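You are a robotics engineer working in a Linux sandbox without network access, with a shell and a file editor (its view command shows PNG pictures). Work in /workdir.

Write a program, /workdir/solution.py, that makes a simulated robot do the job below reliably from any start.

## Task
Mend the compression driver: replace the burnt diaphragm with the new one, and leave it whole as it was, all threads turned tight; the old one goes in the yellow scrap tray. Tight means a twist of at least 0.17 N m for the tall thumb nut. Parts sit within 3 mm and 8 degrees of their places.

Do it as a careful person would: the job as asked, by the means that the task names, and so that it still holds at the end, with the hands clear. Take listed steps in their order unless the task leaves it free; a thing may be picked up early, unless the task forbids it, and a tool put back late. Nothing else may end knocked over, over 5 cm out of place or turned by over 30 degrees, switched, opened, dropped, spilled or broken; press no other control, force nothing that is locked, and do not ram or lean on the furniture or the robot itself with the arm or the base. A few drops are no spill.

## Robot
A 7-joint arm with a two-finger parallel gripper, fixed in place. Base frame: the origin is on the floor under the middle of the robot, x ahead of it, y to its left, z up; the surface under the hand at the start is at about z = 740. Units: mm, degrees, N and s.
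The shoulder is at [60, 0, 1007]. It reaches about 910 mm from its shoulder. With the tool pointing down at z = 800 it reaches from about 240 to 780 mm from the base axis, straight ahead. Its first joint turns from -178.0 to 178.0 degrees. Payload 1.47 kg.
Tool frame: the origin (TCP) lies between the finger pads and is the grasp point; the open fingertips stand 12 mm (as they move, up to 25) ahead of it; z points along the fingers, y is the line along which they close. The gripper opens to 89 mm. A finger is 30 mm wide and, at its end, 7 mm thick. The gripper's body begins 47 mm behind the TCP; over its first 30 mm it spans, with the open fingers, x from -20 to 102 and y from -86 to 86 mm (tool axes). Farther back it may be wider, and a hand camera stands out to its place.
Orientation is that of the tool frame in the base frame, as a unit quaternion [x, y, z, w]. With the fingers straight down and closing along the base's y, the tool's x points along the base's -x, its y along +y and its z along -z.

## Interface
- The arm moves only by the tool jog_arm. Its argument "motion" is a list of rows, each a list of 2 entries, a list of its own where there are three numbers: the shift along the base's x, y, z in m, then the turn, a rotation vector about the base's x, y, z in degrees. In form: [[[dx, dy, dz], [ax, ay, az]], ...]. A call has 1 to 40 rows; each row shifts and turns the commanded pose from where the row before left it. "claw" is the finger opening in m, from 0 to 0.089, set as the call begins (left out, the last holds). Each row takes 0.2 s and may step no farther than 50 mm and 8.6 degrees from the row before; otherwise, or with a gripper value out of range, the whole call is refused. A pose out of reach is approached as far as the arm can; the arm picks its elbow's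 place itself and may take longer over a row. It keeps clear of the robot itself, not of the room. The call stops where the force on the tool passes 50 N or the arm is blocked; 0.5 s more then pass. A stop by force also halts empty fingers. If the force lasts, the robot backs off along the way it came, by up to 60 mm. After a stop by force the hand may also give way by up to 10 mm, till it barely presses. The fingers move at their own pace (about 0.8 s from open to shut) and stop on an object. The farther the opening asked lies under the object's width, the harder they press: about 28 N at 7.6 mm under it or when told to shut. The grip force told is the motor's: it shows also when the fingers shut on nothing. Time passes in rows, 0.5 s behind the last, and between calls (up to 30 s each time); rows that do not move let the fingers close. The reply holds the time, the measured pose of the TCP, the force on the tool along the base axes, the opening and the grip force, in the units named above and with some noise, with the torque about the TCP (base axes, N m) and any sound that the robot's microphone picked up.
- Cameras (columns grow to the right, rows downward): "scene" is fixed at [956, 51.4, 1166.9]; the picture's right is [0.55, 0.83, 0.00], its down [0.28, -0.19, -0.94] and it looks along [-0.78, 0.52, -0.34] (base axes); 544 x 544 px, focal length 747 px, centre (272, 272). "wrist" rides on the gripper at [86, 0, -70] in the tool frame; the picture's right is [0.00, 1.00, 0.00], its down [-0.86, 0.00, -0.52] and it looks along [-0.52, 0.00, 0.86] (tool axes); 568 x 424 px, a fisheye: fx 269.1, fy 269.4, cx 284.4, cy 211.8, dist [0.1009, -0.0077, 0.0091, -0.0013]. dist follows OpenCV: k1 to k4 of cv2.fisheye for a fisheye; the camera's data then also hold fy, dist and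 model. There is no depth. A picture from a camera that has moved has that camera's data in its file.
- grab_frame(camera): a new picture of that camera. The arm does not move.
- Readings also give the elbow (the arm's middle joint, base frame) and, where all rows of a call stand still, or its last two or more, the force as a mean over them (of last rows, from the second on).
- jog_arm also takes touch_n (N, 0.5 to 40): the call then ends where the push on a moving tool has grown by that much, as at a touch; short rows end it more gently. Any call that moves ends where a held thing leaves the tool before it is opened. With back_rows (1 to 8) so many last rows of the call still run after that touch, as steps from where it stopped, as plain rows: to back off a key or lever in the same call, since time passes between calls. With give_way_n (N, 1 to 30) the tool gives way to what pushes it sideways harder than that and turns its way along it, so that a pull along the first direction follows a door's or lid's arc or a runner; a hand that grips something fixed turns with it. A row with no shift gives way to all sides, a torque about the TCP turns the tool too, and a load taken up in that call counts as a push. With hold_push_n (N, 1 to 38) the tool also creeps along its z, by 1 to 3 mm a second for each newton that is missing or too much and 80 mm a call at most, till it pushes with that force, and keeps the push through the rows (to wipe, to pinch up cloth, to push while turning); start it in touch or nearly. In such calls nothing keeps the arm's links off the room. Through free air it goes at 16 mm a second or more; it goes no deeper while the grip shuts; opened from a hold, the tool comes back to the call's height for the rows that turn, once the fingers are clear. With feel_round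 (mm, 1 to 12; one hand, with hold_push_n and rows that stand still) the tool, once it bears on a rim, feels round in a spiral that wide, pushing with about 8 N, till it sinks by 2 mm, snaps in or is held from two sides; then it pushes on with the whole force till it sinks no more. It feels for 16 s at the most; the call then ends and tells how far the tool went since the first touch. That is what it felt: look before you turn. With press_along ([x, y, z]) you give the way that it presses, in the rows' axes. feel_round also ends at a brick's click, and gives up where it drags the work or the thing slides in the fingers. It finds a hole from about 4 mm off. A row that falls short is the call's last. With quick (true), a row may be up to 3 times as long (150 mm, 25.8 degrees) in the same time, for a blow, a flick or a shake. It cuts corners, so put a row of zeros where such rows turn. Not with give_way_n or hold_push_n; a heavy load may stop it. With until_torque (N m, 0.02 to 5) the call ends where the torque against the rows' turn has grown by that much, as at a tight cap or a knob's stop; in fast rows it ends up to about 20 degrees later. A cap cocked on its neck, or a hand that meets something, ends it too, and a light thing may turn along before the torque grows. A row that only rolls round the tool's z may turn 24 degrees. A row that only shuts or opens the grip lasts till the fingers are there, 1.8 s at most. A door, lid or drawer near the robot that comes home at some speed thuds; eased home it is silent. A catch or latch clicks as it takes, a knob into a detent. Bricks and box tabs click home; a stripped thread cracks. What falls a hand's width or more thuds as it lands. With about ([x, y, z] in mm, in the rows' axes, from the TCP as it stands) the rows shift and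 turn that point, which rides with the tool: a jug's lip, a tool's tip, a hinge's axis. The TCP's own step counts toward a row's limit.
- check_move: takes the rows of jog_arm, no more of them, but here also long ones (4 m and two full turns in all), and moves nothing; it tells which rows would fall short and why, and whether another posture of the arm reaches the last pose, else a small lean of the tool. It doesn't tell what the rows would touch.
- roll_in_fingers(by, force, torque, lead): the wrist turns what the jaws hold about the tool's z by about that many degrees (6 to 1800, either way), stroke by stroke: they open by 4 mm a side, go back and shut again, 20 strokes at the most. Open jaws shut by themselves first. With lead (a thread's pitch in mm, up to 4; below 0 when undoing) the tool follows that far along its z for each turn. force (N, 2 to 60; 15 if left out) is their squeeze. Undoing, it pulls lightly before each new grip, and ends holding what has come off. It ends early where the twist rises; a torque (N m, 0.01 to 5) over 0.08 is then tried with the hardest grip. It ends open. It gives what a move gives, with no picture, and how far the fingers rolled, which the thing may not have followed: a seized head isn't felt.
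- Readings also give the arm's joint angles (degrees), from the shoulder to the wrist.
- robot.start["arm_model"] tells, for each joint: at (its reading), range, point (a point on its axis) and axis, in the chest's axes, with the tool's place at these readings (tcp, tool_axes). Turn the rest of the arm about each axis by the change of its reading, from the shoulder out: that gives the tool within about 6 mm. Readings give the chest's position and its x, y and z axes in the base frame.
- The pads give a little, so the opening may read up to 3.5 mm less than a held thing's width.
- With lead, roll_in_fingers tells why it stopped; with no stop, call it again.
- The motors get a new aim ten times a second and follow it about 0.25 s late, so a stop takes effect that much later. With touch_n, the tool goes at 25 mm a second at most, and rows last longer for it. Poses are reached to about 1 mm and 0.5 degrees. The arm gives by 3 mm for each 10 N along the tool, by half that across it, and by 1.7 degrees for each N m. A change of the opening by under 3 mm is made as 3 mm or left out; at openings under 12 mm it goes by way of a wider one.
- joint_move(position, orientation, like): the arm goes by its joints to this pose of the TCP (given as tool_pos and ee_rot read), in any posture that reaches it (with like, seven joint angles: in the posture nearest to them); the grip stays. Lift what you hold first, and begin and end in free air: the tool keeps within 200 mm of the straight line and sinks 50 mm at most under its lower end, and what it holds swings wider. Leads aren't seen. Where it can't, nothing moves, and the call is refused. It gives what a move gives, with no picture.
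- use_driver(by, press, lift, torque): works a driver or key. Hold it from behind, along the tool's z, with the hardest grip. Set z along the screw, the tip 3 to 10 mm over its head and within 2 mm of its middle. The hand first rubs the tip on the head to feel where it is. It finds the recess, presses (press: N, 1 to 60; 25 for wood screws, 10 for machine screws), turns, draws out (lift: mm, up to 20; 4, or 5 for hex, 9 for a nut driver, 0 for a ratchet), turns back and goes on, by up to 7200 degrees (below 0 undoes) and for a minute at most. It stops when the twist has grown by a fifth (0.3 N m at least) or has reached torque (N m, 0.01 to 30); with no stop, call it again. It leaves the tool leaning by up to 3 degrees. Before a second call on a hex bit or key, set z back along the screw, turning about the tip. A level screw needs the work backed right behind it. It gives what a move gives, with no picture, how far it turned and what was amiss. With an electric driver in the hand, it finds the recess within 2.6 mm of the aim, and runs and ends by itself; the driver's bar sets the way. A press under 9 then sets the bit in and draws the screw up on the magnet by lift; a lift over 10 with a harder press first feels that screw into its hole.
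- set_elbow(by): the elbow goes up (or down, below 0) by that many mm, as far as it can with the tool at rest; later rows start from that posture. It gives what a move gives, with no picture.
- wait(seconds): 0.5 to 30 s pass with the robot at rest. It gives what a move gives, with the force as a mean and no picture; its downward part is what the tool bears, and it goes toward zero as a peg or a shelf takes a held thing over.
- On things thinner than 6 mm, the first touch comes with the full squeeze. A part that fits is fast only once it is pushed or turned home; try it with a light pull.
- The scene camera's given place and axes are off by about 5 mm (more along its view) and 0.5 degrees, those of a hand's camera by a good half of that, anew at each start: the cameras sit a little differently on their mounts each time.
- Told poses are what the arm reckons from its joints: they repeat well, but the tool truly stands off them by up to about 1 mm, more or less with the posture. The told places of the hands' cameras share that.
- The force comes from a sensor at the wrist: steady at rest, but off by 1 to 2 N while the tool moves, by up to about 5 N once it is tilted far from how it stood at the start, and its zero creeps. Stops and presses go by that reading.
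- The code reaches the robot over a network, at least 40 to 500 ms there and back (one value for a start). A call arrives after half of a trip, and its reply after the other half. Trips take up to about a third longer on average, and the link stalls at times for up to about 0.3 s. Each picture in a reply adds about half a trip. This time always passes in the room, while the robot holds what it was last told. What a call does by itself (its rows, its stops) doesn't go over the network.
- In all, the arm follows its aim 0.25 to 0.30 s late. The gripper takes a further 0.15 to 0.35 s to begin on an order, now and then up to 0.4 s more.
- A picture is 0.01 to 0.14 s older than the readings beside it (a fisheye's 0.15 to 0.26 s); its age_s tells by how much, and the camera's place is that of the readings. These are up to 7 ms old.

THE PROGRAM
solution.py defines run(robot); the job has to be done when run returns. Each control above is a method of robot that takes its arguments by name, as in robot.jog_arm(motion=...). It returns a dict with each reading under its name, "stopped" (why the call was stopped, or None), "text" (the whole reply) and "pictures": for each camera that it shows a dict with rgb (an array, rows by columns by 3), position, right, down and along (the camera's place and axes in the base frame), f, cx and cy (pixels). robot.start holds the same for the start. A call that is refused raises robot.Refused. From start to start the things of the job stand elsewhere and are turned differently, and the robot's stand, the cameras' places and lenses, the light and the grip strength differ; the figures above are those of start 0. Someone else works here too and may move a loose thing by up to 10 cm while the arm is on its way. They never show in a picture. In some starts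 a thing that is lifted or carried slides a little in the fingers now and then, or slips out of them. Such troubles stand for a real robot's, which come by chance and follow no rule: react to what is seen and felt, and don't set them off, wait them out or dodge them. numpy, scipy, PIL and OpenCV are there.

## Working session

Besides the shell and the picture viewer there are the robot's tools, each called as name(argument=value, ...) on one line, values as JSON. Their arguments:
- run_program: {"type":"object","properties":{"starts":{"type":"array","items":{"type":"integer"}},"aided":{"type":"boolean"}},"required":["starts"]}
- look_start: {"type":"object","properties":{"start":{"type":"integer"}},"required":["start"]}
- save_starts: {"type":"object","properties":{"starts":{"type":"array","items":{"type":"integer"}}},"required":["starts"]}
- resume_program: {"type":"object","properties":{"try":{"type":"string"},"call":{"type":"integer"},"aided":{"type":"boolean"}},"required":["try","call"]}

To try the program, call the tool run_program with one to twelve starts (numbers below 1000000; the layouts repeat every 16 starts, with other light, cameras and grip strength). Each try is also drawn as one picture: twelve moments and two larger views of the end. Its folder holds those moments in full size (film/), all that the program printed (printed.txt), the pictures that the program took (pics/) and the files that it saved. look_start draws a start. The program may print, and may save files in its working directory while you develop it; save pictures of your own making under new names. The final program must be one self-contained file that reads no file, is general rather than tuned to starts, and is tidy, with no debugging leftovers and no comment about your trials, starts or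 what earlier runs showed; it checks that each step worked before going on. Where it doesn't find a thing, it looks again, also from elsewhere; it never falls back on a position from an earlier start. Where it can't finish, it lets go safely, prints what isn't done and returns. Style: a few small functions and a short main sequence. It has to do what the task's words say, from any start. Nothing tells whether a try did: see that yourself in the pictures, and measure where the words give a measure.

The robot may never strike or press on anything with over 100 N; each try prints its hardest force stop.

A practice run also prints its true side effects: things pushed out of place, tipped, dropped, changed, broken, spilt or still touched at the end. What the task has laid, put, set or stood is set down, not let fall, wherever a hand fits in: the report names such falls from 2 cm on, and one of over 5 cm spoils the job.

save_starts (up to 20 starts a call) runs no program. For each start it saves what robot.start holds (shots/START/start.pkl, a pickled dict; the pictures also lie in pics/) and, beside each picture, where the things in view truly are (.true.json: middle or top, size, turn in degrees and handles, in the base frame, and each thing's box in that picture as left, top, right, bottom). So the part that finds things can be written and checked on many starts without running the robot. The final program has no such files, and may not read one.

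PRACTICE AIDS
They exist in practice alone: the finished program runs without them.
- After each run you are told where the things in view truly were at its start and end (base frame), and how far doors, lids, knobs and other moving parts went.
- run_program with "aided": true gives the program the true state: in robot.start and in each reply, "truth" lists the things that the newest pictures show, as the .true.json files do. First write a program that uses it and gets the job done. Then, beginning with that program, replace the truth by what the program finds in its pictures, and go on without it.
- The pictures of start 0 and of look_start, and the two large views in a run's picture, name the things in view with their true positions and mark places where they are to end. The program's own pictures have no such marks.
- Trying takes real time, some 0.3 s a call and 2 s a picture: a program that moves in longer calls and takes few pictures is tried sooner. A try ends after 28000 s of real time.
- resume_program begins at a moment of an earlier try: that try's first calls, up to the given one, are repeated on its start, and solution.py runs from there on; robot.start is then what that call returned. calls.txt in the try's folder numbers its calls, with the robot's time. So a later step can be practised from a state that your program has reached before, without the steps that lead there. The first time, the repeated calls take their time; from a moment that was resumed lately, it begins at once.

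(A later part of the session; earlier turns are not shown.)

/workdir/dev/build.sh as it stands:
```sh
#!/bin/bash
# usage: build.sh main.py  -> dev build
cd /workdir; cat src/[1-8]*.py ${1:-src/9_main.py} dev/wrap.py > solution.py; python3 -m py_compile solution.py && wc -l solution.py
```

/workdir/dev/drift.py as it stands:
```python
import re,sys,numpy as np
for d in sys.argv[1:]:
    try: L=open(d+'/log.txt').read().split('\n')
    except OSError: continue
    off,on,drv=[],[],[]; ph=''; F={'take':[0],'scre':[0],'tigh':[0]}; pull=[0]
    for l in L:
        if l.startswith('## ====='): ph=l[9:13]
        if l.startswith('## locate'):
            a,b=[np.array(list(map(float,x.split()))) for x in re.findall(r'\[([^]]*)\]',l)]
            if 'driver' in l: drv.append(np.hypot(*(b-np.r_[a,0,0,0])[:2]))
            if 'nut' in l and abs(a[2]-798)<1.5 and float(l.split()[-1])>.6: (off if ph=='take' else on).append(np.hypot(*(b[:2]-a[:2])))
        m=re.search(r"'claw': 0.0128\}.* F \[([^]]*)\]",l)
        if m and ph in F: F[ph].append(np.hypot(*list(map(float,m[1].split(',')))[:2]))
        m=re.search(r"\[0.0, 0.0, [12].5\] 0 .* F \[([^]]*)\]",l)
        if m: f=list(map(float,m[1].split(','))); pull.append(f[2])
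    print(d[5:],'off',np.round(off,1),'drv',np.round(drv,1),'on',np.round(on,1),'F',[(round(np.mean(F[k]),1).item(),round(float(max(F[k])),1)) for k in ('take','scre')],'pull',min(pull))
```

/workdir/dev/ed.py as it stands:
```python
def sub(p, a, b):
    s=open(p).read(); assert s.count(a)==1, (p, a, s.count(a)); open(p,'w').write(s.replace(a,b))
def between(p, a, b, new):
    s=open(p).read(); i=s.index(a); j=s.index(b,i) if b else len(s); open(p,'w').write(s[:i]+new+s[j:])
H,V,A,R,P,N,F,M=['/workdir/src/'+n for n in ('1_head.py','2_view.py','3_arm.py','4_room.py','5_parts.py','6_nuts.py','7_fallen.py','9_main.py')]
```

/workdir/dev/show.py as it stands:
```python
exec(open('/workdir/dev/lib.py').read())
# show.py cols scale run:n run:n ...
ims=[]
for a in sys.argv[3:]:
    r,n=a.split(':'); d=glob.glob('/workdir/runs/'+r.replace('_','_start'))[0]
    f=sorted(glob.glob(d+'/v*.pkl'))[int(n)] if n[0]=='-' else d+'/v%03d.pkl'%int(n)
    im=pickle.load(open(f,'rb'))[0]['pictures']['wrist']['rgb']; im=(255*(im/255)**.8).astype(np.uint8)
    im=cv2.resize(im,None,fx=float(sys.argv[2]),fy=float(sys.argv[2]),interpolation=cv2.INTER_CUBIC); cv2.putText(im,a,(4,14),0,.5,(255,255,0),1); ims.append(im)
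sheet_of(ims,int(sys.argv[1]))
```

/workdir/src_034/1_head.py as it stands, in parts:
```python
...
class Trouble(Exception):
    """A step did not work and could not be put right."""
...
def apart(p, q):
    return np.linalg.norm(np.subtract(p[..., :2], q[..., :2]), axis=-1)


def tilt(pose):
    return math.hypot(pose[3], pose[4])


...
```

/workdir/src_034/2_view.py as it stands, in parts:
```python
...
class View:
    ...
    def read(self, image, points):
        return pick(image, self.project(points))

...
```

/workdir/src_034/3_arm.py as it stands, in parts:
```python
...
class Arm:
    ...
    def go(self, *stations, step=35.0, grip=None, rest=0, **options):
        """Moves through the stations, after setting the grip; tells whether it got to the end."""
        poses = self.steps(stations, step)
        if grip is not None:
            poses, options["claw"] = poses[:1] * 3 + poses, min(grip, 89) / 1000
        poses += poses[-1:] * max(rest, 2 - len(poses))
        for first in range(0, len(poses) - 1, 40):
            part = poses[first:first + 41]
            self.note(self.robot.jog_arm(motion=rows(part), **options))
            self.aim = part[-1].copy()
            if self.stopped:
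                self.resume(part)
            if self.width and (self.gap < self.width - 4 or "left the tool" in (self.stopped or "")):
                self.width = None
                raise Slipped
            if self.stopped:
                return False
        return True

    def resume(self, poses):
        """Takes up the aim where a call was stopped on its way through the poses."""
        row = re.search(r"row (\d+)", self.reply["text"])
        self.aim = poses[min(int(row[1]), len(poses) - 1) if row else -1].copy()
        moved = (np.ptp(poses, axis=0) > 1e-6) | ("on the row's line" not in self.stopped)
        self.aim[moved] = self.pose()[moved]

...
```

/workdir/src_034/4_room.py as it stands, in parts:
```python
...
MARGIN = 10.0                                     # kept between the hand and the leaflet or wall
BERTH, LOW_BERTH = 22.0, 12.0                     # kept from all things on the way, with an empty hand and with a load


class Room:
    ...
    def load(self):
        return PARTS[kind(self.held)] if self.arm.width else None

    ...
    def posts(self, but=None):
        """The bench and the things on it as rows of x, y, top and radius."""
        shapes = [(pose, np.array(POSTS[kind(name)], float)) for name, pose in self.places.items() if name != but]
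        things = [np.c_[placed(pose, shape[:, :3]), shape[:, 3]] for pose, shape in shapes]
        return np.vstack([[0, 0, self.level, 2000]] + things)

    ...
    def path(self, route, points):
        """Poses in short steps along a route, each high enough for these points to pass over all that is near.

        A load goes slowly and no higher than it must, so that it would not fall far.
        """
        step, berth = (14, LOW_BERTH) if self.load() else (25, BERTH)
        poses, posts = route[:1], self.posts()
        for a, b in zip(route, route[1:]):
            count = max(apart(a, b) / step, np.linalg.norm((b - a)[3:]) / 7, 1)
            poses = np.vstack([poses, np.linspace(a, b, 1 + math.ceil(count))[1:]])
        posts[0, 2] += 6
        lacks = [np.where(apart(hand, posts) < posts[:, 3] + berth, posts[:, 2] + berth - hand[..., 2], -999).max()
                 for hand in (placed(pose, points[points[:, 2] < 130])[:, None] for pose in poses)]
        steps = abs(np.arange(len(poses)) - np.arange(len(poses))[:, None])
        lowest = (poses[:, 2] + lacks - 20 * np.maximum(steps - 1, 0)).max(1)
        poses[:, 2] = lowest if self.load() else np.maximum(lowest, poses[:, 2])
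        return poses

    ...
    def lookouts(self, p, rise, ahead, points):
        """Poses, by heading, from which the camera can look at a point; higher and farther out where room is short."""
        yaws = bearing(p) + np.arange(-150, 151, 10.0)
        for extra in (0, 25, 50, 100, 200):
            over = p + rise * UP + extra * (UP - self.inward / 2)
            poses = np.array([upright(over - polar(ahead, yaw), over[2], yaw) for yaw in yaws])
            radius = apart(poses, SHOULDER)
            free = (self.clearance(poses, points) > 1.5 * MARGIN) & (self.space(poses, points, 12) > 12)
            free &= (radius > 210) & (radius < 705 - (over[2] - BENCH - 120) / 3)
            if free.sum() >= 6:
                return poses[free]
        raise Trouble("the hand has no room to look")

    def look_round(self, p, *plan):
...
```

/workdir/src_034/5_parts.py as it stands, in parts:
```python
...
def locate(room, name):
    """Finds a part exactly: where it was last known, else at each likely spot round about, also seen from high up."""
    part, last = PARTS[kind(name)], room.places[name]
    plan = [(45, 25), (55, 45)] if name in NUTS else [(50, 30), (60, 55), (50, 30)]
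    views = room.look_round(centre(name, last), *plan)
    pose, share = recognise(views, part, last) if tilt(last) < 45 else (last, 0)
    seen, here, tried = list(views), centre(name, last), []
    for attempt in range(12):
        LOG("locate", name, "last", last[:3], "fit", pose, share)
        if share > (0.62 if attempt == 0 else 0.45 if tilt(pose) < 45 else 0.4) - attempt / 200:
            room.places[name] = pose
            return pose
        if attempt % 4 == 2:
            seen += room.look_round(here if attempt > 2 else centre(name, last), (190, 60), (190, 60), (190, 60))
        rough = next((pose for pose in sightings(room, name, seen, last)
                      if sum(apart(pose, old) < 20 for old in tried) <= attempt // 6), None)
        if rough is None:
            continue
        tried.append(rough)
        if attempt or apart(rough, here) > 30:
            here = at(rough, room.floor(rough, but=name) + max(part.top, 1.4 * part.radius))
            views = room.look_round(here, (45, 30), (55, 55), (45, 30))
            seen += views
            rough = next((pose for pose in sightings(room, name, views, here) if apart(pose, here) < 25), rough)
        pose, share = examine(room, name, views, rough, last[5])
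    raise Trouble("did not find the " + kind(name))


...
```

View /workdir/pics/a.png

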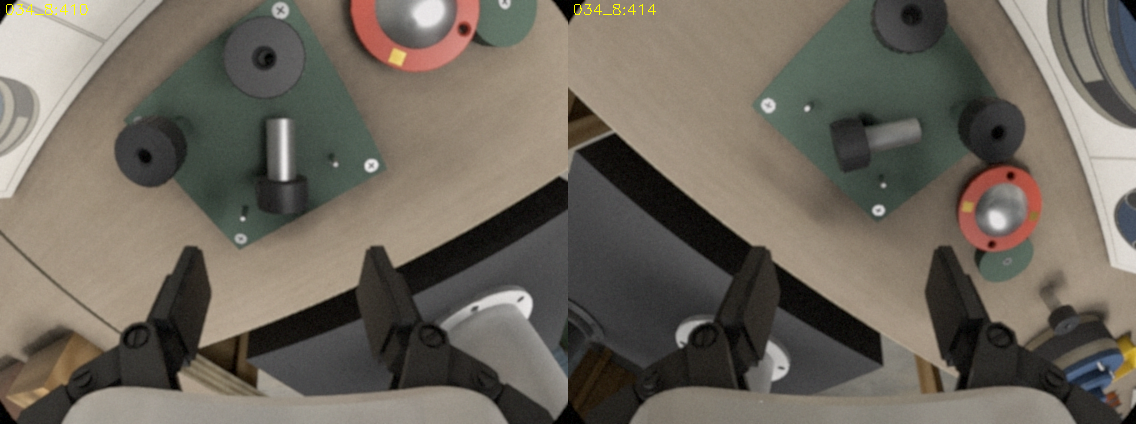

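```bash
cd /workdir && python3 - <<'E'
exec(open('dev/ed.py').read())
sub(A,'''            if self.width and (self.gap < self.width - 4 or "left the tool" in (self.stopped or "")):
                self.width = None
''','''            if self.width and self.has_lost_hold():
                self.width = None
''')
sub(A,'''    def resume(self, poses):''','''    def has_lost_hold(self):
        return self.gap < self.width - 4 or self.reply["finger_force"] < 3 or "left the tool" in (self.stopped or "")

    def resume(self, poses):''')
sub(R,'''BERTH, LOW_BERTH = 22.0, 12.0                     # kept from all things on the way, with an empty hand and with a load
''','''BERTH, LOW_BERTH = 22.0, 12.0                     # kept from all things on the way, with an empty hand and with a load
HEADROOM = 18.0                                   # under a load, so that it falls clear of the fingers if it slips
''')
sub(R,'''        step, berth = (14, LOW_BERTH) if self.load() else (25, BERTH)
''','''        step, berth, above = (14, LOW_BERTH, HEADROOM) if self.load() else (25, BERTH, BERTH)
''')
sub(R,'''        posts[0, 2] += 6
        lacks = [np.where(apart(hand, posts) < posts[:, 3] + berth, posts[:, 2] + berth - hand[..., 2], -999).max()
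''','''        lacks = [np.where(apart(hand, posts) < posts[:, 3] + berth, posts[:, 2] + above - hand[..., 2], -999).max()
''')
sub(R,'''        """Poses, by heading, from which the camera can look at a point; higher and farther out where room is short."""
''','''        """Poses, by heading, from which the camera can look at a point.

        They are higher and farther out where room is short; with no room at all, the hand looks from where it is.
        """
''')
sub(R,'''        raise Trouble("the hand has no room to look")
''','''        return self.arm.aim[None].copy()
''')
sub(P,'''        if share > (0.62 if attempt == 0 else 0.45 if tilt(pose) < 45 else 0.4) - attempt / 200:
''','''        needed = 0.62 if attempt == 0 else 0.45 if tilt(pose) < 45 else 0.4 if apart(pose, last) > 2 else 0.3
        if share > needed - attempt / 200:
''')
E
grep -n -B3 -A12 "slipped\|left the tool" runs/034_start1/log.txt | cut -c1-220 | head -90
```

```text
309-307 713.1 jog_ [-0.5, 0.4, 0.0] 0  -> [-142.3, 563.8, 804.0] 36.6 F [-0.32, 0.02, -0.06] M [-0.04, -0.07, 0.01] g 52.8 0.1 j -5.0 61.1  
310-308 715.4 jog_ [-3.3, -2.5, -23.6] 0 {'touch_n': 4} -> [-145.4, 561.0, 780.1] 36.6 F [-0.1, 0.0, 0.0] M [-0.01, -0.01, 0.0] g 52.8 0.0 j -4.4 60.9  
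311-309 717.7 jog_ [0.0, 0.0, 0.0] 0 {'claw': 0.03} -> [-145.4, 560.9, 780.1] 36.6 F [-0.08, -0.27, 0.37] M [0.01, -0.04, 0.0] g 42.4 28.4 j -6.2 60.0  
312:310 719.2 jog_ [0.0, 0.0, 20.0] 0  -> [-145.1, 561.0, 793.4] 36.6 F [-0.2, -0.9, -0.3] M [0.01, -0.06, 0.0] g 30.1 1.0 j -6.2 60.5 stopped in row 5: the held thing left the tool; the commanded pose is  
313-311 720.3 jog_ [0.0, 0.0, 40.0] 0  -> [-145.2, 561.2, 833.0] 36.6 F [-0.3, -0.5, -0.3] M [0.06, -0.03, -0.02] g 29.6 0.1 j -6.3 61.8  
314-313 724.0 jog_ [-52.0, 5.0, 8.7] -34 {'claw': 0.07} -> [-197.4, 565.7, 842.3] 2.4 F [0.3, -0.4, -0.2] M [0.04, 0.05, -0.01] g 69.6 0.0 j -14.3 106.0  
315-314 725.1 jog_ [0.0, 0.0, 0.0] 0  -> [-197.3, 565.7, 842.3] 2.5 F [0.36, -0.36, -0.18] M [0.05, 0.07, -0.01] g 69.6 0.0 j -14.3 106.0  
316-315 picture [('compres', [152.0, 519.0, 773.0], 53.0, 0), ('new dia', [-74.0, 483.0, 748.0], 60.0, 0), ('driver ', [152.0, 519.0, 809.0], 53.0, 0), ('tall th', [-202.0, 505.0, 769.0], 89.0, 0), ('tall th', [-147.0, 5
317-317 733.1 jog_ [58.3, 31.3, 10.0] 220  -> [-140.7, 597.7, 851.9] -137.7 F [-0.5, -0.1, 0.4] M [0.01, -0.03, -0.01] g 69.6 0.1 j 24.7 -103.6  
318-318 734.2 jog_ [0.0, 0.0, 0.0] 0  -> [-139.7, 598.3, 852.4] -137.7 F [0.03, -0.37, 0.25] M [0.04, 0.0, -0.01] g 69.6 0.0 j 24.7 -103.7  
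319-319 picture [('compres', [152.0, 519.0, 773.0], 53.0, 0), ('new dia', [-74.0, 483.0, 748.0], 60.0, 0), ('driver ', [152.0, 519.0, 809.0], 53.0, 0), ('tall th', [-202.0, 505.0, 769.0], 89.0, 0), ('tall th', [-147.0, 5
320-## locate nut 1 last [-172.13  566.99  761.29] fit [-170.75  566.13  760.59    0.     -0.     -0.  ] 0.2
321-321 736.7 jog_ [5.0, -38.2, -16.3] 0  -> [-135.1, 560.0, 836.0] -137.7 F [0.2, -0.3, 0.3] M [0.02, 0.04, -0.01] g 70.1 0.2 j 25.9 -102.0  
322-322 737.8 jog_ [0.0, 0.0, 0.0] 0  -> [-135.2, 559.9, 835.8] -137.7 F [0.21, -0.36, 0.35] M [0.04, 0.03, -0.01] g 69.6 0.0 j 25.9 -102.0  
323-323 picture [('compres', [152.0, 519.0, 773.0], 53.0, 0), ('new dia', [-74.0, 483.0, 748.0], 60.0, 0), ('driver ', [152.0, 519.0, 809.0], 53.0, 0), ('tall th', [-202.0, 505.0, 769.0], 89.0, 0), ('tall th', [-147.0, 5
324-325 742.6 jog_ [-0.5, -72.0, 10.0] -110  -> [-135.0, 487.8, 845.9] 111.9 F [0.2, 0.0, 0.0] M [-0.02, 0.03, -0.01] g 69.6 0.1 j 10.8 3.4  
--
373-370 829.1 jog_ [0.0, 0.0, 0.0] 0 {'claw': 0.0128} -> [20.4, 545.8, 773.1] 70.6 F [0.73, -1.42, 1.16] M [0.05, 0.14, 0.1] g 24.3 28.0 j -13.9 132.3  
374-371 831.2 jog_ [0.0, 0.0, 20.0] 0  -> [20.5, 545.7, 793.7] 70.6 F [0.5, -1.0, 0.6] M [0.03, 0.1, 0.06] g 24.3 28.1 j -15.3 124.6  
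375-## route nut 1 70.12 147.82
376:373 836.9 jog_ [29.9, 46.2, 11.3] -36  -> [37.5, 574.0, 810.4] 41.2 F [-0.5, -0.3, -0.1] M [0.05, -0.06, -0.03] g 12.8 0.1 j 37.7 48.7 stopped in row 9: the held thing left the tool; the commanded pose is  
377-374 838.0 jog_ [0.0, 0.0, 40.0] 0  -> [37.5, 574.0, 850.8] 41.2 F [-0.4, -0.8, -0.2] M [0.1, -0.06, -0.04] g 12.8 0.0 j 39.8 48.3  
378-376 842.1 jog_ [-25.1, 23.5, -16.7] -57 {'claw': 0.07} -> [12.7, 597.7, 833.3] -17.7 F [0.1, -0.2, 0.2] M [0.03, 0.03, -0.01] g 70.1 0.1 j 17.4 119.7  
379-377 843.3 jog_ [0.0, 0.0, 0.0] 0  -> [12.2, 597.4, 833.0] -17.7 F [0.14, -0.21, 0.05] M [0.01, 0.02, -0.01] g 70.1 0.0 j 17.4 119.8  
380-378 picture [('compres', [152.0, 519.0, 773.0], 53.0, 0), ('new dia', [-74.0, 483.0, 748.0], 60.0, 0), ('driver ', [152.0, 519.0, 809.0], 53.0, 0), ('tall th', [-202.0, 505.0, 769.0], 89.0, 0), ('tall th', [-147.0, 5
381-380 851.3 jog_ [65.4, 9.5, 10.0] 220  -> [76.6, 607.3, 842.7] -157.4 F [0.1, -0.2, -0.1] M [0.02, 0.02, 0.0] g 70.1 0.0 j 55.1 -90.0  
382-381 852.7 set_ [0.0, 0.0, 0.0] 0 {'by': 300} -> [76.3, 606.6, 843.4] -157.4 F [-0.2, -0.1, 0.1] M [0.0, -0.02, -0.01] g 70.1 0.0 j 28.4 -102.3  ['out of reach, approached as far as the arm can: row 1']
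383-382 853.8 jog_ [0.0, 0.0, 0.0] 0  -> [76.4, 607.2, 843.1] -157.4 F [0.16, -0.21, 0.13] M [0.02, 0.02, -0.01] g 70.1 0.0 j 28.5 -102.3  
384-383 picture [('compres', [152.0, 519.0, 773.0], 53.0, 0), ('new dia', [-74.0, 483.0, 748.0], 60.0, 0), ('driver ', [152.0, 519.0, 809.0], 53.0, 0), ('tall th', [-202.0, 505.0, 769.0], 89.0, 0), ('tall th', [-147.0, 5
385-## locate nut 1 last [ 36.2  589.95 752.9 ] fit [ 35.19 589.57 749.26   1.99 -10.15 -35.85] 0.14
386-385 857.0 jog_ [-57.4, -15.8, -15.7] 4  -> [18.5, 590.8, 827.8] -153.0 F [0.3, -0.2, 0.2] M [0.01, 0.05, -0.01] g 70.1 0.2 j 30.4 -99.8  
387-386 858.2 set_ [0.0, 0.0, 0.0] 0 {'by': 300} -> [19.1, 591.4, 827.4] -153.1 F [0.2, -0.2, 0.3] M [0.01, 0.02, 0.0] g 70.1 0.1 j 20.8 -104.2  ['out of reach, approached as far as the arm can: row 1']
388-387 859.3 jog_ [0.0, 0.0, 0.0] 0  -> [19.1, 591.4, 827.3] -153.1 F [0.22, -0.25, 0.27] M [0.02, 0.03, 0.0] g 70.1 0.0 j 20.8 -104.1  
--
535-533 1123.2 jog_ [0.0, 0.0, 0.0] 0 {'claw': 0.0128} -> [31.2, 585.9, 795.4] 93.0 F [0.35, -0.29, 0.44] M [0.02, 0.05, -0.01] g 24.8 27.9 j 7.9 3.4  
536-534 1125.2 jog_ [0.0, 0.0, 20.0] 0  -> [31.2, 585.7, 816.4] 93.1 F [0.2, -0.2, 0.0] M [0.02, 0.03, -0.01] g 24.8 28.2 j 8.3 3.2  
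537-## route nut 3 88.97 106.8
538:536 1127.8 jog_ [-178.7, -80.5, 13.7] 9  -> [-49.8, 549.5, 818.2] 96.8 F [0.3, -0.3, 0.5] M [0.03, 0.05, -0.01] g 12.5 0.1 j 11.3 9.4 stopped in row 8: the held thing left the tool; the commanded pose is  
539-537 1128.9 jog_ [0.0, 0.0, 40.0] 0  -> [-49.5, 549.2, 859.0] 96.9 F [0.3, -0.4, 0.4] M [0.04, 0.05, -0.01] g 12.5 0.1 j 12.2 8.6  
540-539 1134.8 jog_ [-24.2, 3.5, -24.5] -106 {'claw': 0.07} -> [-73.3, 552.6, 834.7] -8.8 F [0.4, -0.5, 0.6] M [0.06, 0.07, -0.01] g 69.6 0.0 j -5.4 110.2  
541-540 1135.9 jog_ [0.0, 0.0, 0.0] 0  -> [-73.8, 553.1, 834.1] -8.7 F [0.12, -0.27, 0.38] M [0.03, 0.01, -0.01] g 69.6 0.0 j -5.3 110.2  
542-541 picture [('compres', [152.0, 519.0, 773.0], 53.0, 0), ('new dia', [-74.0, 483.0, 748.0], 60.0, 0), ('driver ', [152.0, 519.0, 809.0], 53.0, 0), ('tall th', [-202.0, 505.0, 769.0], 89.0, 0), ('tall th', [-11.0, 56
543-543 1144.0 jog_ [63.2, 19.5, 10.0] 220  -> [-10.6, 572.3, 844.2] -148.7 F [0.4, 0.0, 0.7] M [-0.01, 0.06, -0.01] g 69.6 0.0 j 32.1 -101.4  
544-544 1145.1 set_ [0.0, 0.0, 0.0] 0 {'by': 300} -> [-10.3, 572.3, 844.3] -148.8 F [0.1, -0.6, 0.6] M [0.09, 0.02, 0.0] g 69.6 0.1 j 22.7 -105.2  ['out of reach, approached as far as the arm can: row 1']
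545-545 1146.3 jog_ [0.0, 0.0, 0.0] 0  -> [-10.3, 572.3, 844.2] -148.8 F [0.23, -0.53, 0.34] M [0.06, 0.06, 0.0] g 69.6 0.0 j 22.8 -105.2  
546-546 picture [('compres', [152.0, 519.0, 773.0], 53.0, 0), ('new dia', [-74.0, 483.0, 748.0], 60.0, 0), ('driver ', [152.0, 519.0, 809.0], 53.0, 0), ('tall th', [-202.0, 505.0, 769.0], 89.0, 0), ('tall th', [-11.0, 56
547-## locate nut 3 last [-49.26 549.23 752.9 ] fit [-48.89 548.88 753.65  -0.    -0.    -4.68] 0.06
548-548 1149.1 jog_ [26.2, 8.3, -16.3] -4  -> [16.7, 581.0, 828.0] -152.6 F [0.3, -0.3, 0.4] M [0.03, 0.05, -0.01] g 69.6 0.0 j 21.3 -104.1  
549-549 1150.2 jog_ [0.0, 0.0, 0.0] 0  -> [16.6, 580.7, 828.1] -152.6 F [0.33, -0.22, 0.29] M [0.03, 0.05, -0.01] g 69.6 0.1 j 21.3 -104.0  
550-550 picture [('compres', [152.0, 519.0, 773.0], 53.0, 0), ('new dia', [-74.0, 483.0, 748.0], 60.0, 0), ('driver ', [152.0, 519.0, 809.0], 53.0, 0), ('tall th', [-202.0, 505.0, 769.0], 89.0, 0), ('tall th', [-11.0, 56
```

```bash
cd /workdir && dev/build.sh && rm -rf src_034 && cp -r src src_035
```

```text
1590 solution.py
```

run_program(starts=[157,158,159,160,161,162,163,164,165,166,167,168])

```text
start 157: the program ran to its end; ended at 1962 s after 893 calls; force stops 0; side effects: none; picture: runs/035_start157/film.png
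truly, at the start (base frame, mm): compression driver middle [191.0, 402.0, 773.0], turned 47.0 degrees; new diaphragm middle [314.0, 578.0, 748.0], turned -3.0 degrees; driver cover middle [191.0, 402.0, 809.0], turned 47.0 degrees; tall thumb nut middle [193.0, 355.0, 819.0], turned 47.0 degrees; tall thumb nut middle [238.0, 404.0, 819.0], turned 47.0 degrees; tall thumb nut middle [190.0, 449.0, 819.0], turned 47.0 degrees; tall thumb nut middle [145.0, 400.0, 819.0], turned 47.0 degrees; yellow scrap tray top [455.0, 472.0, 744.0], turned 0.0 degrees; scrap tray middle [455.0, 472.0, 754.0], turned 0.0 degrees
truly, at the end (base frame, mm): compression driver middle [191.0, 402.0, 773.0], turned 47.0 degrees; driver cover middle [191.0, 401.0, 809.0], turned 46.0 degrees; tall thumb nut middle [192.0, 355.0, 819.0], turned -93.0 degrees; tall thumb nut middle [238.0, 403.0, 819.0], turned -91.0 degrees; tall thumb nut middle [189.0, 448.0, 819.0], turned -82.0 degrees; tall thumb nut middle [144.0, 400.0, 819.0], turned -81.0 degrees; burnt diaphragm middle [452.0, 475.0, 752.0], turned 0.0 degrees; yellow scrap tray top [455.0, 472.0, 744.0], turned 0.0 degrees; leaflet middle [-19.0, 609.0, 873.0], turned -2.0 degrees; scrap tray middle [455.0, 472.0, 754.0], turned 0.0 degrees
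nut 1 is tight at 0.25 N m
nut 3 is tight at 0.24 N m
nut 2 is tight at 0.25 N m
nut 4 is tight at 0.24 N m
the driver is mended

start 158: the program ran to its end; ended at 1779 s after 920 calls; force stops 0; side effects: none; picture: runs/035_start158/film.png
truly, at the start (base frame, mm): compression driver middle [318.0, 463.0, 773.0], turned -22.0 degrees; new diaphragm middle [58.0, 314.0, 748.0], turned 34.0 degrees; driver cover middle [318.0, 463.0, 809.0], turned -22.0 degrees; tall thumb nut middle [275.0, 444.0, 819.0], turned -22.0 degrees; tall thumb nut middle [336.0, 420.0, 819.0], turned -22.0 degrees; tall thumb nut middle [360.0, 481.0, 819.0], turned -22.0 degrees; tall thumb nut middle [299.0, 506.0, 819.0], turned -22.0 degrees; yellow scrap tray top [505.0, 422.0, 744.0], turned 0.0 degrees
truly, at the end (base frame, mm): compression driver middle [317.0, 461.0, 773.0], turned -23.0 degrees; driver cover middle [318.0, 461.0, 809.0], turned -22.0 degrees; tall thumb nut middle [274.0, 444.0, 819.0], turned -158.0 degrees; tall thumb nut middle [335.0, 418.0, 819.0], turned 86.0 degrees; tall thumb nut middle [361.0, 479.0, 819.0], turned 86.0 degrees; tall thumb nut middle [300.0, 505.0, 819.0], turned -145.0 degrees; burnt diaphragm middle [501.0, 425.0, 752.0], turned 65.0 degrees; yellow scrap tray top [505.0, 422.0, 744.0], turned 0.0 degrees; scrap tray middle [505.0, 422.0, 754.0], turned 0.0 degrees; leaflet middle [8.0, 557.0, 873.0], turned 1.0 degrees
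truly, parts that move: electric cross screwdriver shaft turns from 0 (shut) to 360 (open) degrees: -0 at the start, -0 to -0 on the way, -0 at the end; way bar (green end pushed in: it drives in; red: o slides from -5 (shut) to 5 (open) mm: 5 at the start, 5 to 5 on the way, 5 at the end
nut 1 is tight at 0.25 N m
nut 3 is tight at 0.26 N m
nut 2 is tight at 0.27 N m
nut 4 is tight at 0.26 N m
the driver is mended

start 159: the program ran to its end; ended at 1852 s after 1077 calls; force stops 0; side effects: none; picture: runs/035_start159/film.png
truly, at the start (base frame, mm): compression driver middle [222.0, 462.0, 773.0], turned 53.0 degrees; new diaphragm middle [-36.0, 431.0, 748.0], turned -22.0 degrees; driver cover middle [222.0, 462.0, 809.0], turned 53.0 degrees; tall thumb nut middle [228.0, 416.0, 819.0], turned 53.0 degrees; tall thumb nut middle [268.0, 468.0, 819.0], turned 53.0 degrees; tall thumb nut middle [215.0, 508.0, 819.0], turned 53.0 degrees; tall thumb nut middle [175.0, 455.0, 819.0], turned 53.0 degrees; yellow scrap tray top [405.0, 422.0, 744.0], turned 0.0 degrees; leaflet middle [-101.0, 588.0, 873.0], turned 1.0 degrees
truly, at the end (base frame, mm): compression driver middle [222.0, 462.0, 773.0], turned 52.0 degrees; driver cover middle [222.0, 462.0, 809.0], turned 53.0 degrees; tall thumb nut middle [228.0, 416.0, 819.0], turned 159.0 degrees; tall thumb nut middle [268.0, 468.0, 819.0], turned 166.0 degrees; tall thumb nut middle [216.0, 508.0, 819.0], turned -87.0 degrees; tall thumb nut middle [175.0, 456.0, 819.0], turned -90.0 degrees; burnt diaphragm middle [409.0, 425.0, 752.0], turned 0.0 degrees; yellow scrap tray top [405.0, 422.0, 744.0], turned 0.0 degrees; scrap tray middle [405.0, 422.0, 754.0], turned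 0.0 degrees; leaflet middle [-101.0, 588.0, 873.0], turned 1.0 degrees
truly, parts that move: way bar (green end pushed in: it drives in; red: o slides from -5 (shut) to 5 (open) mm: 5 at the start, 5 to 5 on the way, 5 at the end; electric cross screwdriver shaft turns from 0 (shut) to 360 (open) degrees: -0 at the start, -0 to -0 on the way, -0 at the end
nut 1 is tight at 0.28 N m
nut 3 is tight at 0.25 N m
nut 2 is tight at 0.27 N m
nut 4 is tight at 0.29 N m
the driver is mended

start 160: the program ran to its end; ended at 1766 s after 858 calls; force stops 0; side effects: none; picture: runs/035_start160/film.png
truly, at the start (base frame, mm): compression driver middle [332.0, 519.0, 773.0], turned -48.0 degrees; new diaphragm middle [144.0, 495.0, 748.0], turned 69.0 degrees; driver cover middle [332.0, 519.0, 809.0], turned -48.0 degrees; tall thumb nut middle [285.0, 521.0, 819.0], turned -48.0 degrees; tall thumb nut middle [329.0, 472.0, 819.0], turned -48.0 degrees; tall thumb nut middle [378.0, 516.0, 819.0], turned -48.0 degrees; tall thumb nut middle [334.0, 566.0, 819.0], turned -48.0 degrees; yellow scrap tray top [505.0, 472.0, 744.0], turned 0.0 degrees; leaflet middle [12.0, 649.0, 873.0], turned 0.0 degrees; woofer screw middle [-345.0, 229.0, 756.0], turned 180.0 degrees; tool block middle [-410.0, 350.0, 775.0], turned 0.0 degrees; woofer screw middle [-345.0, 193.0, 756.0], turned 180.0 degrees
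truly, at the end (base frame, mm): compression driver middle [332.0, 518.0, 773.0], turned -48.0 degrees; driver cover middle [332.0, 518.0, 809.0], turned -47.0 degrees; tall thumb nut middle [285.0, 521.0, 819.0], turned 178.0 degrees; tall thumb nut middle [329.0, 472.0, 819.0], turned 174.0 degrees; tall thumb nut middle [378.0, 516.0, 819.0], turned 57.0 degrees; tall thumb nut middle [334.0, 565.0, 819.0], turned 164.0 degrees; burnt diaphragm middle [501.0, 475.0, 752.0], turned -115.0 degrees; yellow scrap tray top [505.0, 472.0, 744.0], turned 0.0 degrees; scrap tray middle [505.0, 472.0, 754.0], turned 0.0 degrees; leaflet middle [12.0, 649.0, 873.0], turned 0.0 degrees
truly, parts that move: electric cross screwdriver shaft turns from 0 (shut) to 360 (open) degrees: -0 at the start, -0 to -0 on the way, -0 at the end; way bar (green end pushed in: it drives in; red: o slides from -5 (shut) to 5 (open) mm: 5 at the start, 5 to 5 on the way, 5 at the end
nut 1 is tight at 0.25 N m
nut 3 is tight at 0.28 N m
nut 2 is tight at 0.24 N m
nut 4 is tight at 0.24 N m
the driver is mended

start 161: the program ran to its end; ended at 1813 s after 907 calls; force stops 0; side effects: none; picture: runs/035_start161/film.png
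truly, at the start (base frame, mm): compression driver middle [152.0, 519.0, 773.0], turned 53.0 degrees; new diaphragm middle [-74.0, 483.0, 748.0], turned 60.0 degrees; driver cover middle [152.0, 519.0, 809.0], turned 53.0 degrees; tall thumb nut middle [158.0, 473.0, 819.0], turned 53.0 degrees; tall thumb nut middle [198.0, 526.0, 819.0], turned 53.0 degrees; tall thumb nut middle [145.0, 565.0, 819.0], turned 53.0 degrees; tall thumb nut middle [105.0, 513.0, 819.0], turned 53.0 degrees; yellow scrap tray top [355.0, 572.0, 744.0], turned 0.0 degrees; scrap tray middle [355.0, 572.0, 754.0], turned 0.0 degrees
truly, at the end (base frame, mm): compression driver middle [152.0, 519.0, 773.0], turned 54.0 degrees; driver cover middle [152.0, 519.0, 809.0], turned 55.0 degrees; tall thumb nut middle [159.0, 473.0, 819.0], turned -51.0 degrees; tall thumb nut middle [198.0, 526.0, 819.0], turned 171.0 degrees; tall thumb nut middle [144.0, 565.0, 819.0], turned -81.0 degrees; tall thumb nut middle [105.0, 512.0, 819.0], turned -89.0 degrees; burnt diaphragm middle [359.0, 575.0, 752.0], turned 66.0 degrees; yellow scrap tray top [355.0, 572.0, 744.0], turned 0.0 degrees; scrap tray middle [355.0, 572.0, 754.0], turned 0.0 degrees; leaflet middle [-164.0, 737.0, 873.0], turned 2.0 degrees
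truly, parts that move: electric cross screwdriver shaft turns from 0 (shut) to 360 (open) degrees: -0 at the start, -0 to -0 on the way, -0 at the end; way bar (green end pushed in: it drives in; red: o slides from -5 (shut) to 5 (open) mm: 5 at the start, 5 to 5 on the way, 5 at the end
the nut slipped from the fingers
nut 1 is tight at 0.25 N m
nut 3 is tight at 0.26 N m
nut 2 is tight at 0.27 N m
nut 4 is tight at 0.28 N m
the driver is mended

start 162: the program ran to its end; ended at 1977 s after 1091 calls; force stops 0; side effects: none; picture: runs/035_start162/film.png
truly, at the start (base frame, mm): compression driver middle [298.0, 506.0, 773.0], turned -17.0 degrees; new diaphragm middle [148.0, 299.0, 748.0], turned 24.0 degrees; driver cover middle [298.0, 506.0, 809.0], turned -17.0 degrees; tall thumb nut middle [257.0, 484.0, 819.0], turned -17.0 degrees; tall thumb nut middle [320.0, 465.0, 819.0], turned -17.0 degrees; tall thumb nut middle [339.0, 528.0, 819.0], turned -17.0 degrees; tall thumb nut middle [276.0, 547.0, 819.0], turned -17.0 degrees; yellow scrap tray top [455.0, 422.0, 744.0], turned 0.0 degrees; scrap tray middle [455.0, 422.0, 754.0], turned 0.0 degrees
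truly, at the end (base frame, mm): compression driver middle [298.0, 506.0, 773.0], turned -17.0 degrees; driver cover middle [298.0, 505.0, 809.0], turned -17.0 degrees; tall thumb nut middle [257.0, 484.0, 819.0], turned 58.0 degrees; tall thumb nut middle [320.0, 465.0, 819.0], turned 157.0 degrees; tall thumb nut middle [339.0, 528.0, 819.0], turned 91.0 degrees; tall thumb nut middle [276.0, 547.0, 819.0], turned 104.0 degrees; burnt diaphragm middle [451.0, 426.0, 752.0], turned 65.0 degrees; yellow scrap tray top [455.0, 422.0, 744.0], turned 0.0 degrees; scrap tray middle [455.0, 422.0, 754.0], turned 0.0 degrees; leaflet middle [-67.0, 532.0, 873.0], turned -1.0 degrees
truly, parts that move: way bar (green end pushed in: it drives in; red: o slides from -5 (shut) to 5 (open) mm: 5 at the start, 5 to 5 on the way, 5 at the end; electric cross screwdriver shaft turns from 0 (shut) to 360 (open) degrees: -0 at the start, -0 to -0 on the way, -0 at the end
the cover slipped from the fingers
the nut slipped from the fingers
the nut slipped from the fingers
nut 1 is tight at 0.24 N m
nut 3 is tight at 0.25 N m
nut 2 is tight at 0.27 N m
nut 4 is tight at 0.24 N m
the driver is mended

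start 163: the program ran to its end; ended at 1786 s after 920 calls; force stops 0; side effects: none; picture: runs/035_start163/film.png
truly, at the start (base frame, mm): compression driver middle [315.0, -311.0, 773.0], turned -82.0 degrees; new diaphragm middle [381.0, 13.0, 754.0], turned -179.0 degrees; driver cover middle [315.0, -311.0, 809.0], turned -82.0 degrees; tall thumb nut middle [278.0, -283.0, 819.0], turned -82.0 degrees; tall thumb nut middle [288.0, -348.0, 819.0], turned -82.0 degrees; tall thumb nut middle [353.0, -339.0, 819.0], turned -82.0 degrees; tall thumb nut middle [343.0, -273.0, 819.0], turned -82.0 degrees; yellow scrap tray top [511.0, -261.0, 744.0], turned 176.0 degrees; scrap tray middle [511.0, -261.0, 754.0], turned 176.0 degrees
truly, at the end (base frame, mm): compression driver middle [316.0, -310.0, 773.0], turned -81.0 degrees; driver cover middle [315.0, -310.0, 809.0], turned -81.0 degrees; tall thumb nut middle [278.0, -283.0, 819.0], turned 136.0 degrees; tall thumb nut middle [288.0, -348.0, 819.0], turned 151.0 degrees; tall thumb nut middle [353.0, -338.0, 819.0], turned 132.0 degrees; tall thumb nut middle [343.0, -273.0, 819.0], turned 141.0 degrees; burnt diaphragm middle [507.0, -265.0, 752.0], turned -80.0 degrees; yellow scrap tray top [511.0, -261.0, 744.0], turned 176.0 degrees; scrap tray middle [511.0, -261.0, 754.0], turned 176.0 degrees; leaflet middle [534.0, 41.0, 873.0], turned -88.0 degrees
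the cover slipped from the fingers
nut 1 is tight at 0.24 N m
nut 3 is tight at 0.27 N m
nut 2 is tight at 0.28 N m
nut 4 is tight at 0.24 N m
the driver is mended

start 164: the program ran to its end; ended at 2023 s after 926 calls; force stops 0; side effects: none; picture: runs/035_start164/film.png
truly, at the start (base frame, mm): compression driver middle [187.0, 662.0, 773.0], turned -7.0 degrees; new diaphragm middle [-13.0, 496.0, 754.0], turned 107.0 degrees; driver cover middle [187.0, 662.0, 809.0], turned -7.0 degrees; tall thumb nut middle [151.0, 634.0, 819.0], turned -7.0 degrees; tall thumb nut middle [216.0, 626.0, 819.0], turned -7.0 degrees; tall thumb nut middle [224.0, 691.0, 819.0], turned -7.0 degrees; tall thumb nut middle [159.0, 699.0, 819.0], turned -7.0 degrees; yellow scrap tray top [405.0, 572.0, 744.0], turned 0.0 degrees; scrap tray middle [405.0, 572.0, 754.0], turned 0.0 degrees
truly, at the end (base frame, mm): compression driver middle [188.0, 661.0, 773.0], turned -8.0 degrees; driver cover middle [188.0, 661.0, 809.0], turned -8.0 degrees; tall thumb nut middle [151.0, 633.0, 819.0], turned -148.0 degrees; tall thumb nut middle [216.0, 624.0, 819.0], turned 100.0 degrees; tall thumb nut middle [225.0, 690.0, 819.0], turned 95.0 degrees; tall thumb nut middle [160.0, 699.0, 819.0], turned 32.0 degrees; burnt diaphragm middle [401.0, 576.0, 752.0], turned 65.0 degrees; yellow scrap tray top [405.0, 572.0, 744.0], turned 0.0 degrees; leaflet middle [-115.0, 743.0, 873.0], turned 0.0 degrees; scrap tray middle [405.0, 572.0, 754.0], turned 0.0 degrees
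nut 1 is tight at 0.24 N m
nut 3 is tight at 0.26 N m
nut 2 is tight at 0.31 N m
nut 4 is tight at 0.26 N m
the driver is mended

start 165: the program ran to its end; ended at 1817 s after 833 calls; force stops 0; side effects: none; picture: runs/035_start165/film.png
truly, at the start (base frame, mm): compression driver middle [213.0, 492.0, 773.0], turned -8.0 degrees; new diaphragm middle [29.0, 507.0, 755.0], turned -130.0 degrees; driver cover middle [213.0, 492.0, 809.0], turned -8.0 degrees; tall thumb nut middle [176.0, 464.0, 819.0], turned -8.0 degrees; tall thumb nut middle [241.0, 455.0, 819.0], turned -8.0 degrees; tall thumb nut middle [251.0, 520.0, 819.0], turned -8.0 degrees; tall thumb nut middle [185.0, 529.0, 819.0], turned -8.0 degrees; yellow scrap tray top [340.0, 649.0, 744.0], turned 82.0 degrees; leaflet middle [-19.0, 720.0, 873.0], turned 2.0 degrees; electric cross screwdriver middle [-417.0, 449.0, 899.0], turned 0.0 degrees; way bar (green end pushed in: it drives in; red: o middle [-417.0, 444.0, 848.0], slid to 5.0 (shut -5.0, open 5.0)
truly, at the end (base frame, mm): compression driver middle [213.0, 491.0, 773.0], turned -9.0 degrees; driver cover middle [214.0, 491.0, 809.0], turned -8.0 degrees; tall thumb nut middle [175.0, 464.0, 819.0], turned -137.0 degrees; tall thumb nut middle [241.0, 454.0, 819.0], turned -151.0 degrees; tall thumb nut middle [251.0, 519.0, 819.0], turned 102.0 degrees; tall thumb nut middle [185.0, 529.0, 819.0], turned -146.0 degrees; burnt diaphragm middle [336.0, 652.0, 752.0], turned 45.0 degrees; yellow scrap tray top [340.0, 649.0, 744.0], turned 82.0 degrees; scrap tray middle [340.0, 649.0, 754.0], turned 82.0 degrees; leaflet middle [-19.0, 720.0, 873.0], turned 2.0 degrees
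truly, parts that move: way bar (green end pushed in: it drives in; red: o slides from -5 (shut) to 5 (open) mm: 5 at the start, 5 to 5 on the way, 5 at the end; electric cross screwdriver shaft turns from 0 (shut) to 360 (open) degrees: -0 at the start, -0 to -0 on the way, -0 at the end
nut 1 is tight at 0.24 N m
nut 3 is tight at 0.25 N m
nut 2 is tight at 0.27 N m
nut 4 is tight at 0.25 N m
the driver is mended

start 166: the program ran to its end; ended at 1975 s after 873 calls; force stops 0; side effects: none; picture: runs/035_start166/film.png
truly, at the start (base frame, mm): compression driver middle [212.0, 504.0, 773.0], turned 14.0 degrees; new diaphragm middle [70.0, 416.0, 748.0], turned -148.0 degrees; driver cover middle [212.0, 504.0, 809.0], turned 14.0 degrees; tall thumb nut middle [188.0, 464.0, 819.0], turned 14.0 degrees; tall thumb nut middle [252.0, 480.0, 819.0], turned 14.0 degrees; tall thumb nut middle [236.0, 544.0, 819.0], turned 14.0 degrees; tall thumb nut middle [172.0, 528.0, 819.0], turned 14.0 degrees; yellow scrap tray top [405.0, 522.0, 744.0], turned 0.0 degrees; scrap tray middle [405.0, 522.0, 754.0], turned 0.0 degrees
truly, at the end (base frame, mm): compression driver middle [213.0, 504.0, 773.0], turned 14.0 degrees; driver cover middle [213.0, 504.0, 809.0], turned 14.0 degrees; tall thumb nut middle [188.0, 464.0, 819.0], turned -133.0 degrees; tall thumb nut middle [252.0, 479.0, 819.0], turned 126.0 degrees; tall thumb nut middle [237.0, 543.0, 819.0], turned -98.0 degrees; tall thumb nut middle [173.0, 528.0, 819.0], turned 92.0 degrees; burnt diaphragm middle [401.0, 525.0, 752.0], turned 1.0 degrees; yellow scrap tray top [405.0, 522.0, 744.0], turned 0.0 degrees; scrap tray middle [405.0, 522.0, 754.0], turned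 0.0 degrees; leaflet middle [-100.0, 634.0, 873.0], turned -8.0 degrees
nut 1 is tight at 0.28 N m
nut 3 is tight at 0.25 N m
nut 2 is tight at 0.29 N m
nut 4 is tight at 0.26 N m
the driver is mended

start 167: the program ran to its end; ended at 1922 s after 902 calls; force stops 0; side effects: none; picture: runs/035_start167/film.png
truly, at the start (base frame, mm): compression driver middle [220.0, 564.0, 773.0], turned -18.0 degrees; new diaphragm middle [-55.0, 374.0, 753.0], turned 0.0 degrees; driver cover middle [220.0, 564.0, 809.0], turned -18.0 degrees; tall thumb nut middle [178.0, 543.0, 819.0], turned -18.0 degrees; tall thumb nut middle [241.0, 522.0, 819.0], turned -18.0 degrees; tall thumb nut middle [261.0, 585.0, 819.0], turned -18.0 degrees; tall thumb nut middle [199.0, 606.0, 819.0], turned -18.0 degrees; yellow scrap tray top [405.0, 472.0, 744.0], turned 0.0 degrees; leaflet middle [-119.0, 590.0, 873.0], turned 0.0 degrees
truly, at the end (base frame, mm): compression driver middle [219.0, 564.0, 773.0], turned -19.0 degrees; driver cover middle [220.0, 564.0, 809.0], turned -20.0 degrees; tall thumb nut middle [177.0, 544.0, 819.0], turned 96.0 degrees; tall thumb nut middle [240.0, 522.0, 819.0], turned 95.0 degrees; tall thumb nut middle [262.0, 584.0, 819.0], turned 82.0 degrees; tall thumb nut middle [199.0, 606.0, 819.0], turned 118.0 degrees; burnt diaphragm middle [409.0, 475.0, 752.0], turned 65.0 degrees; yellow scrap tray top [405.0, 472.0, 744.0], turned 0.0 degrees; scrap tray middle [405.0, 472.0, 754.0], turned 0.0 degrees; leaflet middle [-119.0, 590.0, 873.0], turned 0.0 degrees
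truly, parts that move: electric cross screwdriver shaft turns from 0 (shut) to 360 (open) degrees: -0 at the start, -0 to -0 on the way, -0 at the end; way bar (green end pushed in: it drives in; red: o slides from -5 (shut) to 5 (open) mm: 5 at the start, 5 to 5 on the way, 5 at the end
nut 1 is tight at 0.28 N m
nut 3 is tight at 0.28 N m
nut 2 is tight at 0.26 N m
nut 4 is tight at 0.25 N m
the driver is mended

start 168: the program ran to its end; ended at 1751 s after 910 calls; force stops 0; side effects: none; picture: runs/035_start168/film.png
truly, at the start (base frame, mm): compression driver middle [330.0, -279.0, 773.0], turned -80.0 degrees; new diaphragm middle [347.0, -19.0, 754.0], turned 133.0 degrees; driver cover middle [330.0, -279.0, 809.0], turned -80.0 degrees; tall thumb nut middle [292.0, -252.0, 819.0], turned -80.0 degrees; tall thumb nut middle [303.0, -317.0, 819.0], turned -80.0 degrees; tall thumb nut middle [368.0, -306.0, 819.0], turned -80.0 degrees; tall thumb nut middle [357.0, -241.0, 819.0], turned -80.0 degrees; yellow scrap tray top [372.0, -455.0, 744.0], turned -90.0 degrees; scrap tray middle [372.0, -455.0, 754.0], turned -90.0 degrees; leaflet middle [508.0, 37.0, 873.0], turned -89.0 degrees
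truly, at the end (base frame, mm): compression driver middle [330.0, -279.0, 773.0], turned -81.0 degrees; driver cover middle [330.0, -278.0, 809.0], turned -81.0 degrees; tall thumb nut middle [292.0, -251.0, 819.0], turned 139.0 degrees; tall thumb nut middle [302.0, -317.0, 819.0], turned 134.0 degrees; tall thumb nut middle [368.0, -306.0, 819.0], turned 163.0 degrees; tall thumb nut middle [357.0, -241.0, 819.0], turned 161.0 degrees; burnt diaphragm middle [375.0, -451.0, 752.0], turned -120.0 degrees; yellow scrap tray top [372.0, -455.0, 744.0], turned -90.0 degrees; scrap tray middle [372.0, -455.0, 754.0], turned -90.0 degrees; leaflet middle [508.0, 37.0, 873.0], turned -89.0 degrees
nut 1 is tight at 0.25 N m
nut 3 is tight at 0.34 N m
nut 2 is tight at 0.31 N m
nut 4 is tight at 0.26 N m
the driver is mended
```

```bash
cd /workdir && cat dev/sum.py | head -40; python3 dev/sum.py 035 | cut -c1-250; python3 dev/drift.py runs/035_* | cut -c1-200
```

```text
import sys,re,glob
for d in sorted(glob.glob('/workdir/runs/%s_*'%sys.argv[1])):
    try: L=open(d+'/log.txt').read()
    except OSError: continue
    tw=[]
    for m in re.finditer(r'## tight nut \d \S+ \[([^]]*)\]',L): tw.append(sorted(map(float,m[1].split()))[-2])
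    on=re.findall(r'## on nut \d (\S+) (\d)',L); off=re.findall(r'## off nut \d (\S+)',L)
    ring=re.findall(r'## locate new diaphragm last .*fit \[([^]]*)\] (\S+)',L); seat=re.findall(r'## seat \[([^]]*)\]',L)
    rs=''
    if ring and seat:
        a=list(map(float,ring[-1][0].split())); b=list(map(float,seat[-1].split())); rs='ring %.1f %.1f %.1f %.1f'%(a[0]-b[0],a[1]-b[1],a[2]-b[2],(a[5]-b[5]+90)%180-90)
    sh=[float(x) for x in re.findall(r'## locate .*\] (\S+)\n',L)]
    print(d.split('start')[1],'tw',tw,'on',[int(float(a)) for a,_ in on],rs,'feel',L.count("feel_round"),'low',sum(s<.62 for s in sh),'chk',L.count(' check '),'jm',L.count(' join '),'grabs',L.count('## grab'),'starts',L.count('## start'),'snd',len(re.findall('thud|crack',L)))
157 tw [0.25, 0.24, 0.25, 0.24] on [2121, 2117, 2117, 2116] ring 0.4 -0.2 0.5 0.2 feel 0 low 0 chk 0 jm 0 grabs 8 starts 4 snd 0
158 tw [0.25, 0.26, 0.27, 0.26] on [2123, 2109, 2124, 2122] ring -0.3 -0.5 0.4 -0.2 feel 2 low 0 chk 0 jm 0 grabs 8 starts 4 snd 0
159 tw [0.28, 0.25, 0.27, 0.29] on [2107, 2119, 2130, 2119] ring -0.1 -0.3 0.2 0.0 feel 0 low 0 chk 164 jm 0 grabs 8 starts 4 snd 0
160 tw [0.25, 0.28, 0.24, 0.24] on [2124, 2115, 2116, 2115] ring -0.1 -0.5 0.5 -0.4 feel 0 low 0 chk 0 jm 0 grabs 8 starts 4 snd 0
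161 tw [0.25, 0.26, 0.27, 0.28] on [2114, 2123, 2118, 2113] ring -0.4 0.1 0.2 0.4 feel 1 low 2 chk 0 jm 1 grabs 10 starts 4 snd 0
162 tw [0.24, 0.25, 0.27, 0.24] on [2113, 2118, 2117, 2118] ring -0.2 -0.3 0.6 -0.5 feel 1 low 3 chk 136 jm 0 grabs 11 starts 4 snd 0
163 tw [0.24, 0.27, 0.28, 0.24] on [2124, 2129, 2113, 2118] ring 0.8 0.3 0.2 -0.0 feel 0 low 2 chk 0 jm 0 grabs 9 starts 4 snd 0
164 tw [0.24, 0.26, 0.31, 0.26] on [2120, 2119, 2116, 2112] ring 0.1 0.3 -0.1 -0.6 feel 0 low 1 chk 22 jm 0 grabs 8 starts 4 snd 0
165 tw [0.24, 0.25, 0.27, 0.25] on [2118, 2119, 2110, 2117] ring -0.2 -0.4 0.4 0.1 feel 0 low 0 chk 0 jm 0 grabs 8 starts 4 snd 0
166 tw [0.28, 0.25, 0.29, 0.26] on [2129, 2125, 2115, 2114] ring -0.0 -0.4 0.1 0.3 feel 0 low 0 chk 0 jm 0 grabs 8 starts 4 snd 0
167 tw [0.28, 0.28, 0.26, 0.25] on [2105, 2125, 2118, 2110] ring 0.1 -0.1 -0.5 -0.0 feel 0 low 0 chk 0 jm 0 grabs 8 starts 4 snd 0
168 tw [0.25, 0.34, 0.31, 0.26] on [2108, 2129, 2118, 2120] ring 0.3 -0.1 0.4 0.2 feel 0 low 0 chk 0 jm 0 grabs 8 starts 4 snd 0
035_start157 off [0.2 0.1 0.1 0.2] drv [0.3] on [0.7 0.3 0.5 0.3] F [(1.2, 3.0), (1.2, 4.3)] pull -7.79
035_start158 off [0.2 0.1 0.1 0.3] drv [0.1] on [0.6 0.7 0.3 0.4] F [(1.2, 5.3), (1.6, 4.5)] pull -6.4
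035_start159 off [0.2 0.2 0.3 0.5] drv [0.4] on [0.8 0.5 0.6 0.9] F [(1.1, 3.8), (1.6, 4.9)] pull -10.03
035_start160 off [0.3 0.3 0.2 0.2] drv [0.1] on [0.4 0.3 0.5 0.9] F [(1.2, 3.5), (1.2, 3.8)] pull -7.15
035_start161 off [0.1 0.2 0.2 0.3] drv [0.1] on [0.4 0.3 0.3 0.4] F [(1.4, 3.4), (1.3, 3.9)] pull -8.57
035_start162 off [0.2 0.1 0.1 0.3] drv [0.2] on [0.4 0.4 0.3 0.4] F [(1.6, 4.3), (1.7, 4.4)] pull -6.32
035_start163 off [0.3 0.2 0.4 0.4] drv [0.1] on [0.5 0.6 0.7 0.3] F [(1.0, 3.9), (1.3, 3.3)] pull -5.86
035_start164 off [0.2 0.4 0.1 0.6] drv [0.1] on [2.3 0.2 0.5 0.9] F [(1.0, 4.5), (1.0, 3.8)] pull -6.21
035_start165 off [0.3 0.3 0.3 0.3] drv [0.2] on [1.  0.7 0.8 1.1] F [(1.1, 4.7), (1.3, 3.9)] pull -6.25
035_start166 off [0.1 0.1 0.3 0.2] drv [0.2] on [0.4 0.6 1.  0.6] F [(1.1, 3.7), (1.3, 5.9)] pull -6.56
035_start167 off [0.1 0.1 0.6 0.5] drv [0.3] on [1.2 0.3 1.  0.5] F [(1.0, 3.6), (1.3, 6.3)] pull -7.89
035_start168 off [0.3 0.2 0.2 0.4] drv [0.2] on [0.1 0.6 0.6 0.6] F [(1.0, 3.3), (1.3, 5.2)] pull -6.2
```

```bash
cd /workdir && A=""; for s in 157 158 159 160 161 162 163 164 165 166 167 168; do n=$(awk '/===== put the cover back/{print last; exit} / picture/{last=$1}' runs/035_start$s/log.txt); A="$A 035_$s:$n"; done; echo $A; python3 dev/show.py 4 0.62 $A
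```

```text
035_157:457 035_158:489 035_159:554 035_160:447 035_161:436 035_162:607 035_163:485 035_164:458 035_165:428 035_166:452 035_167:471 035_168:447
```

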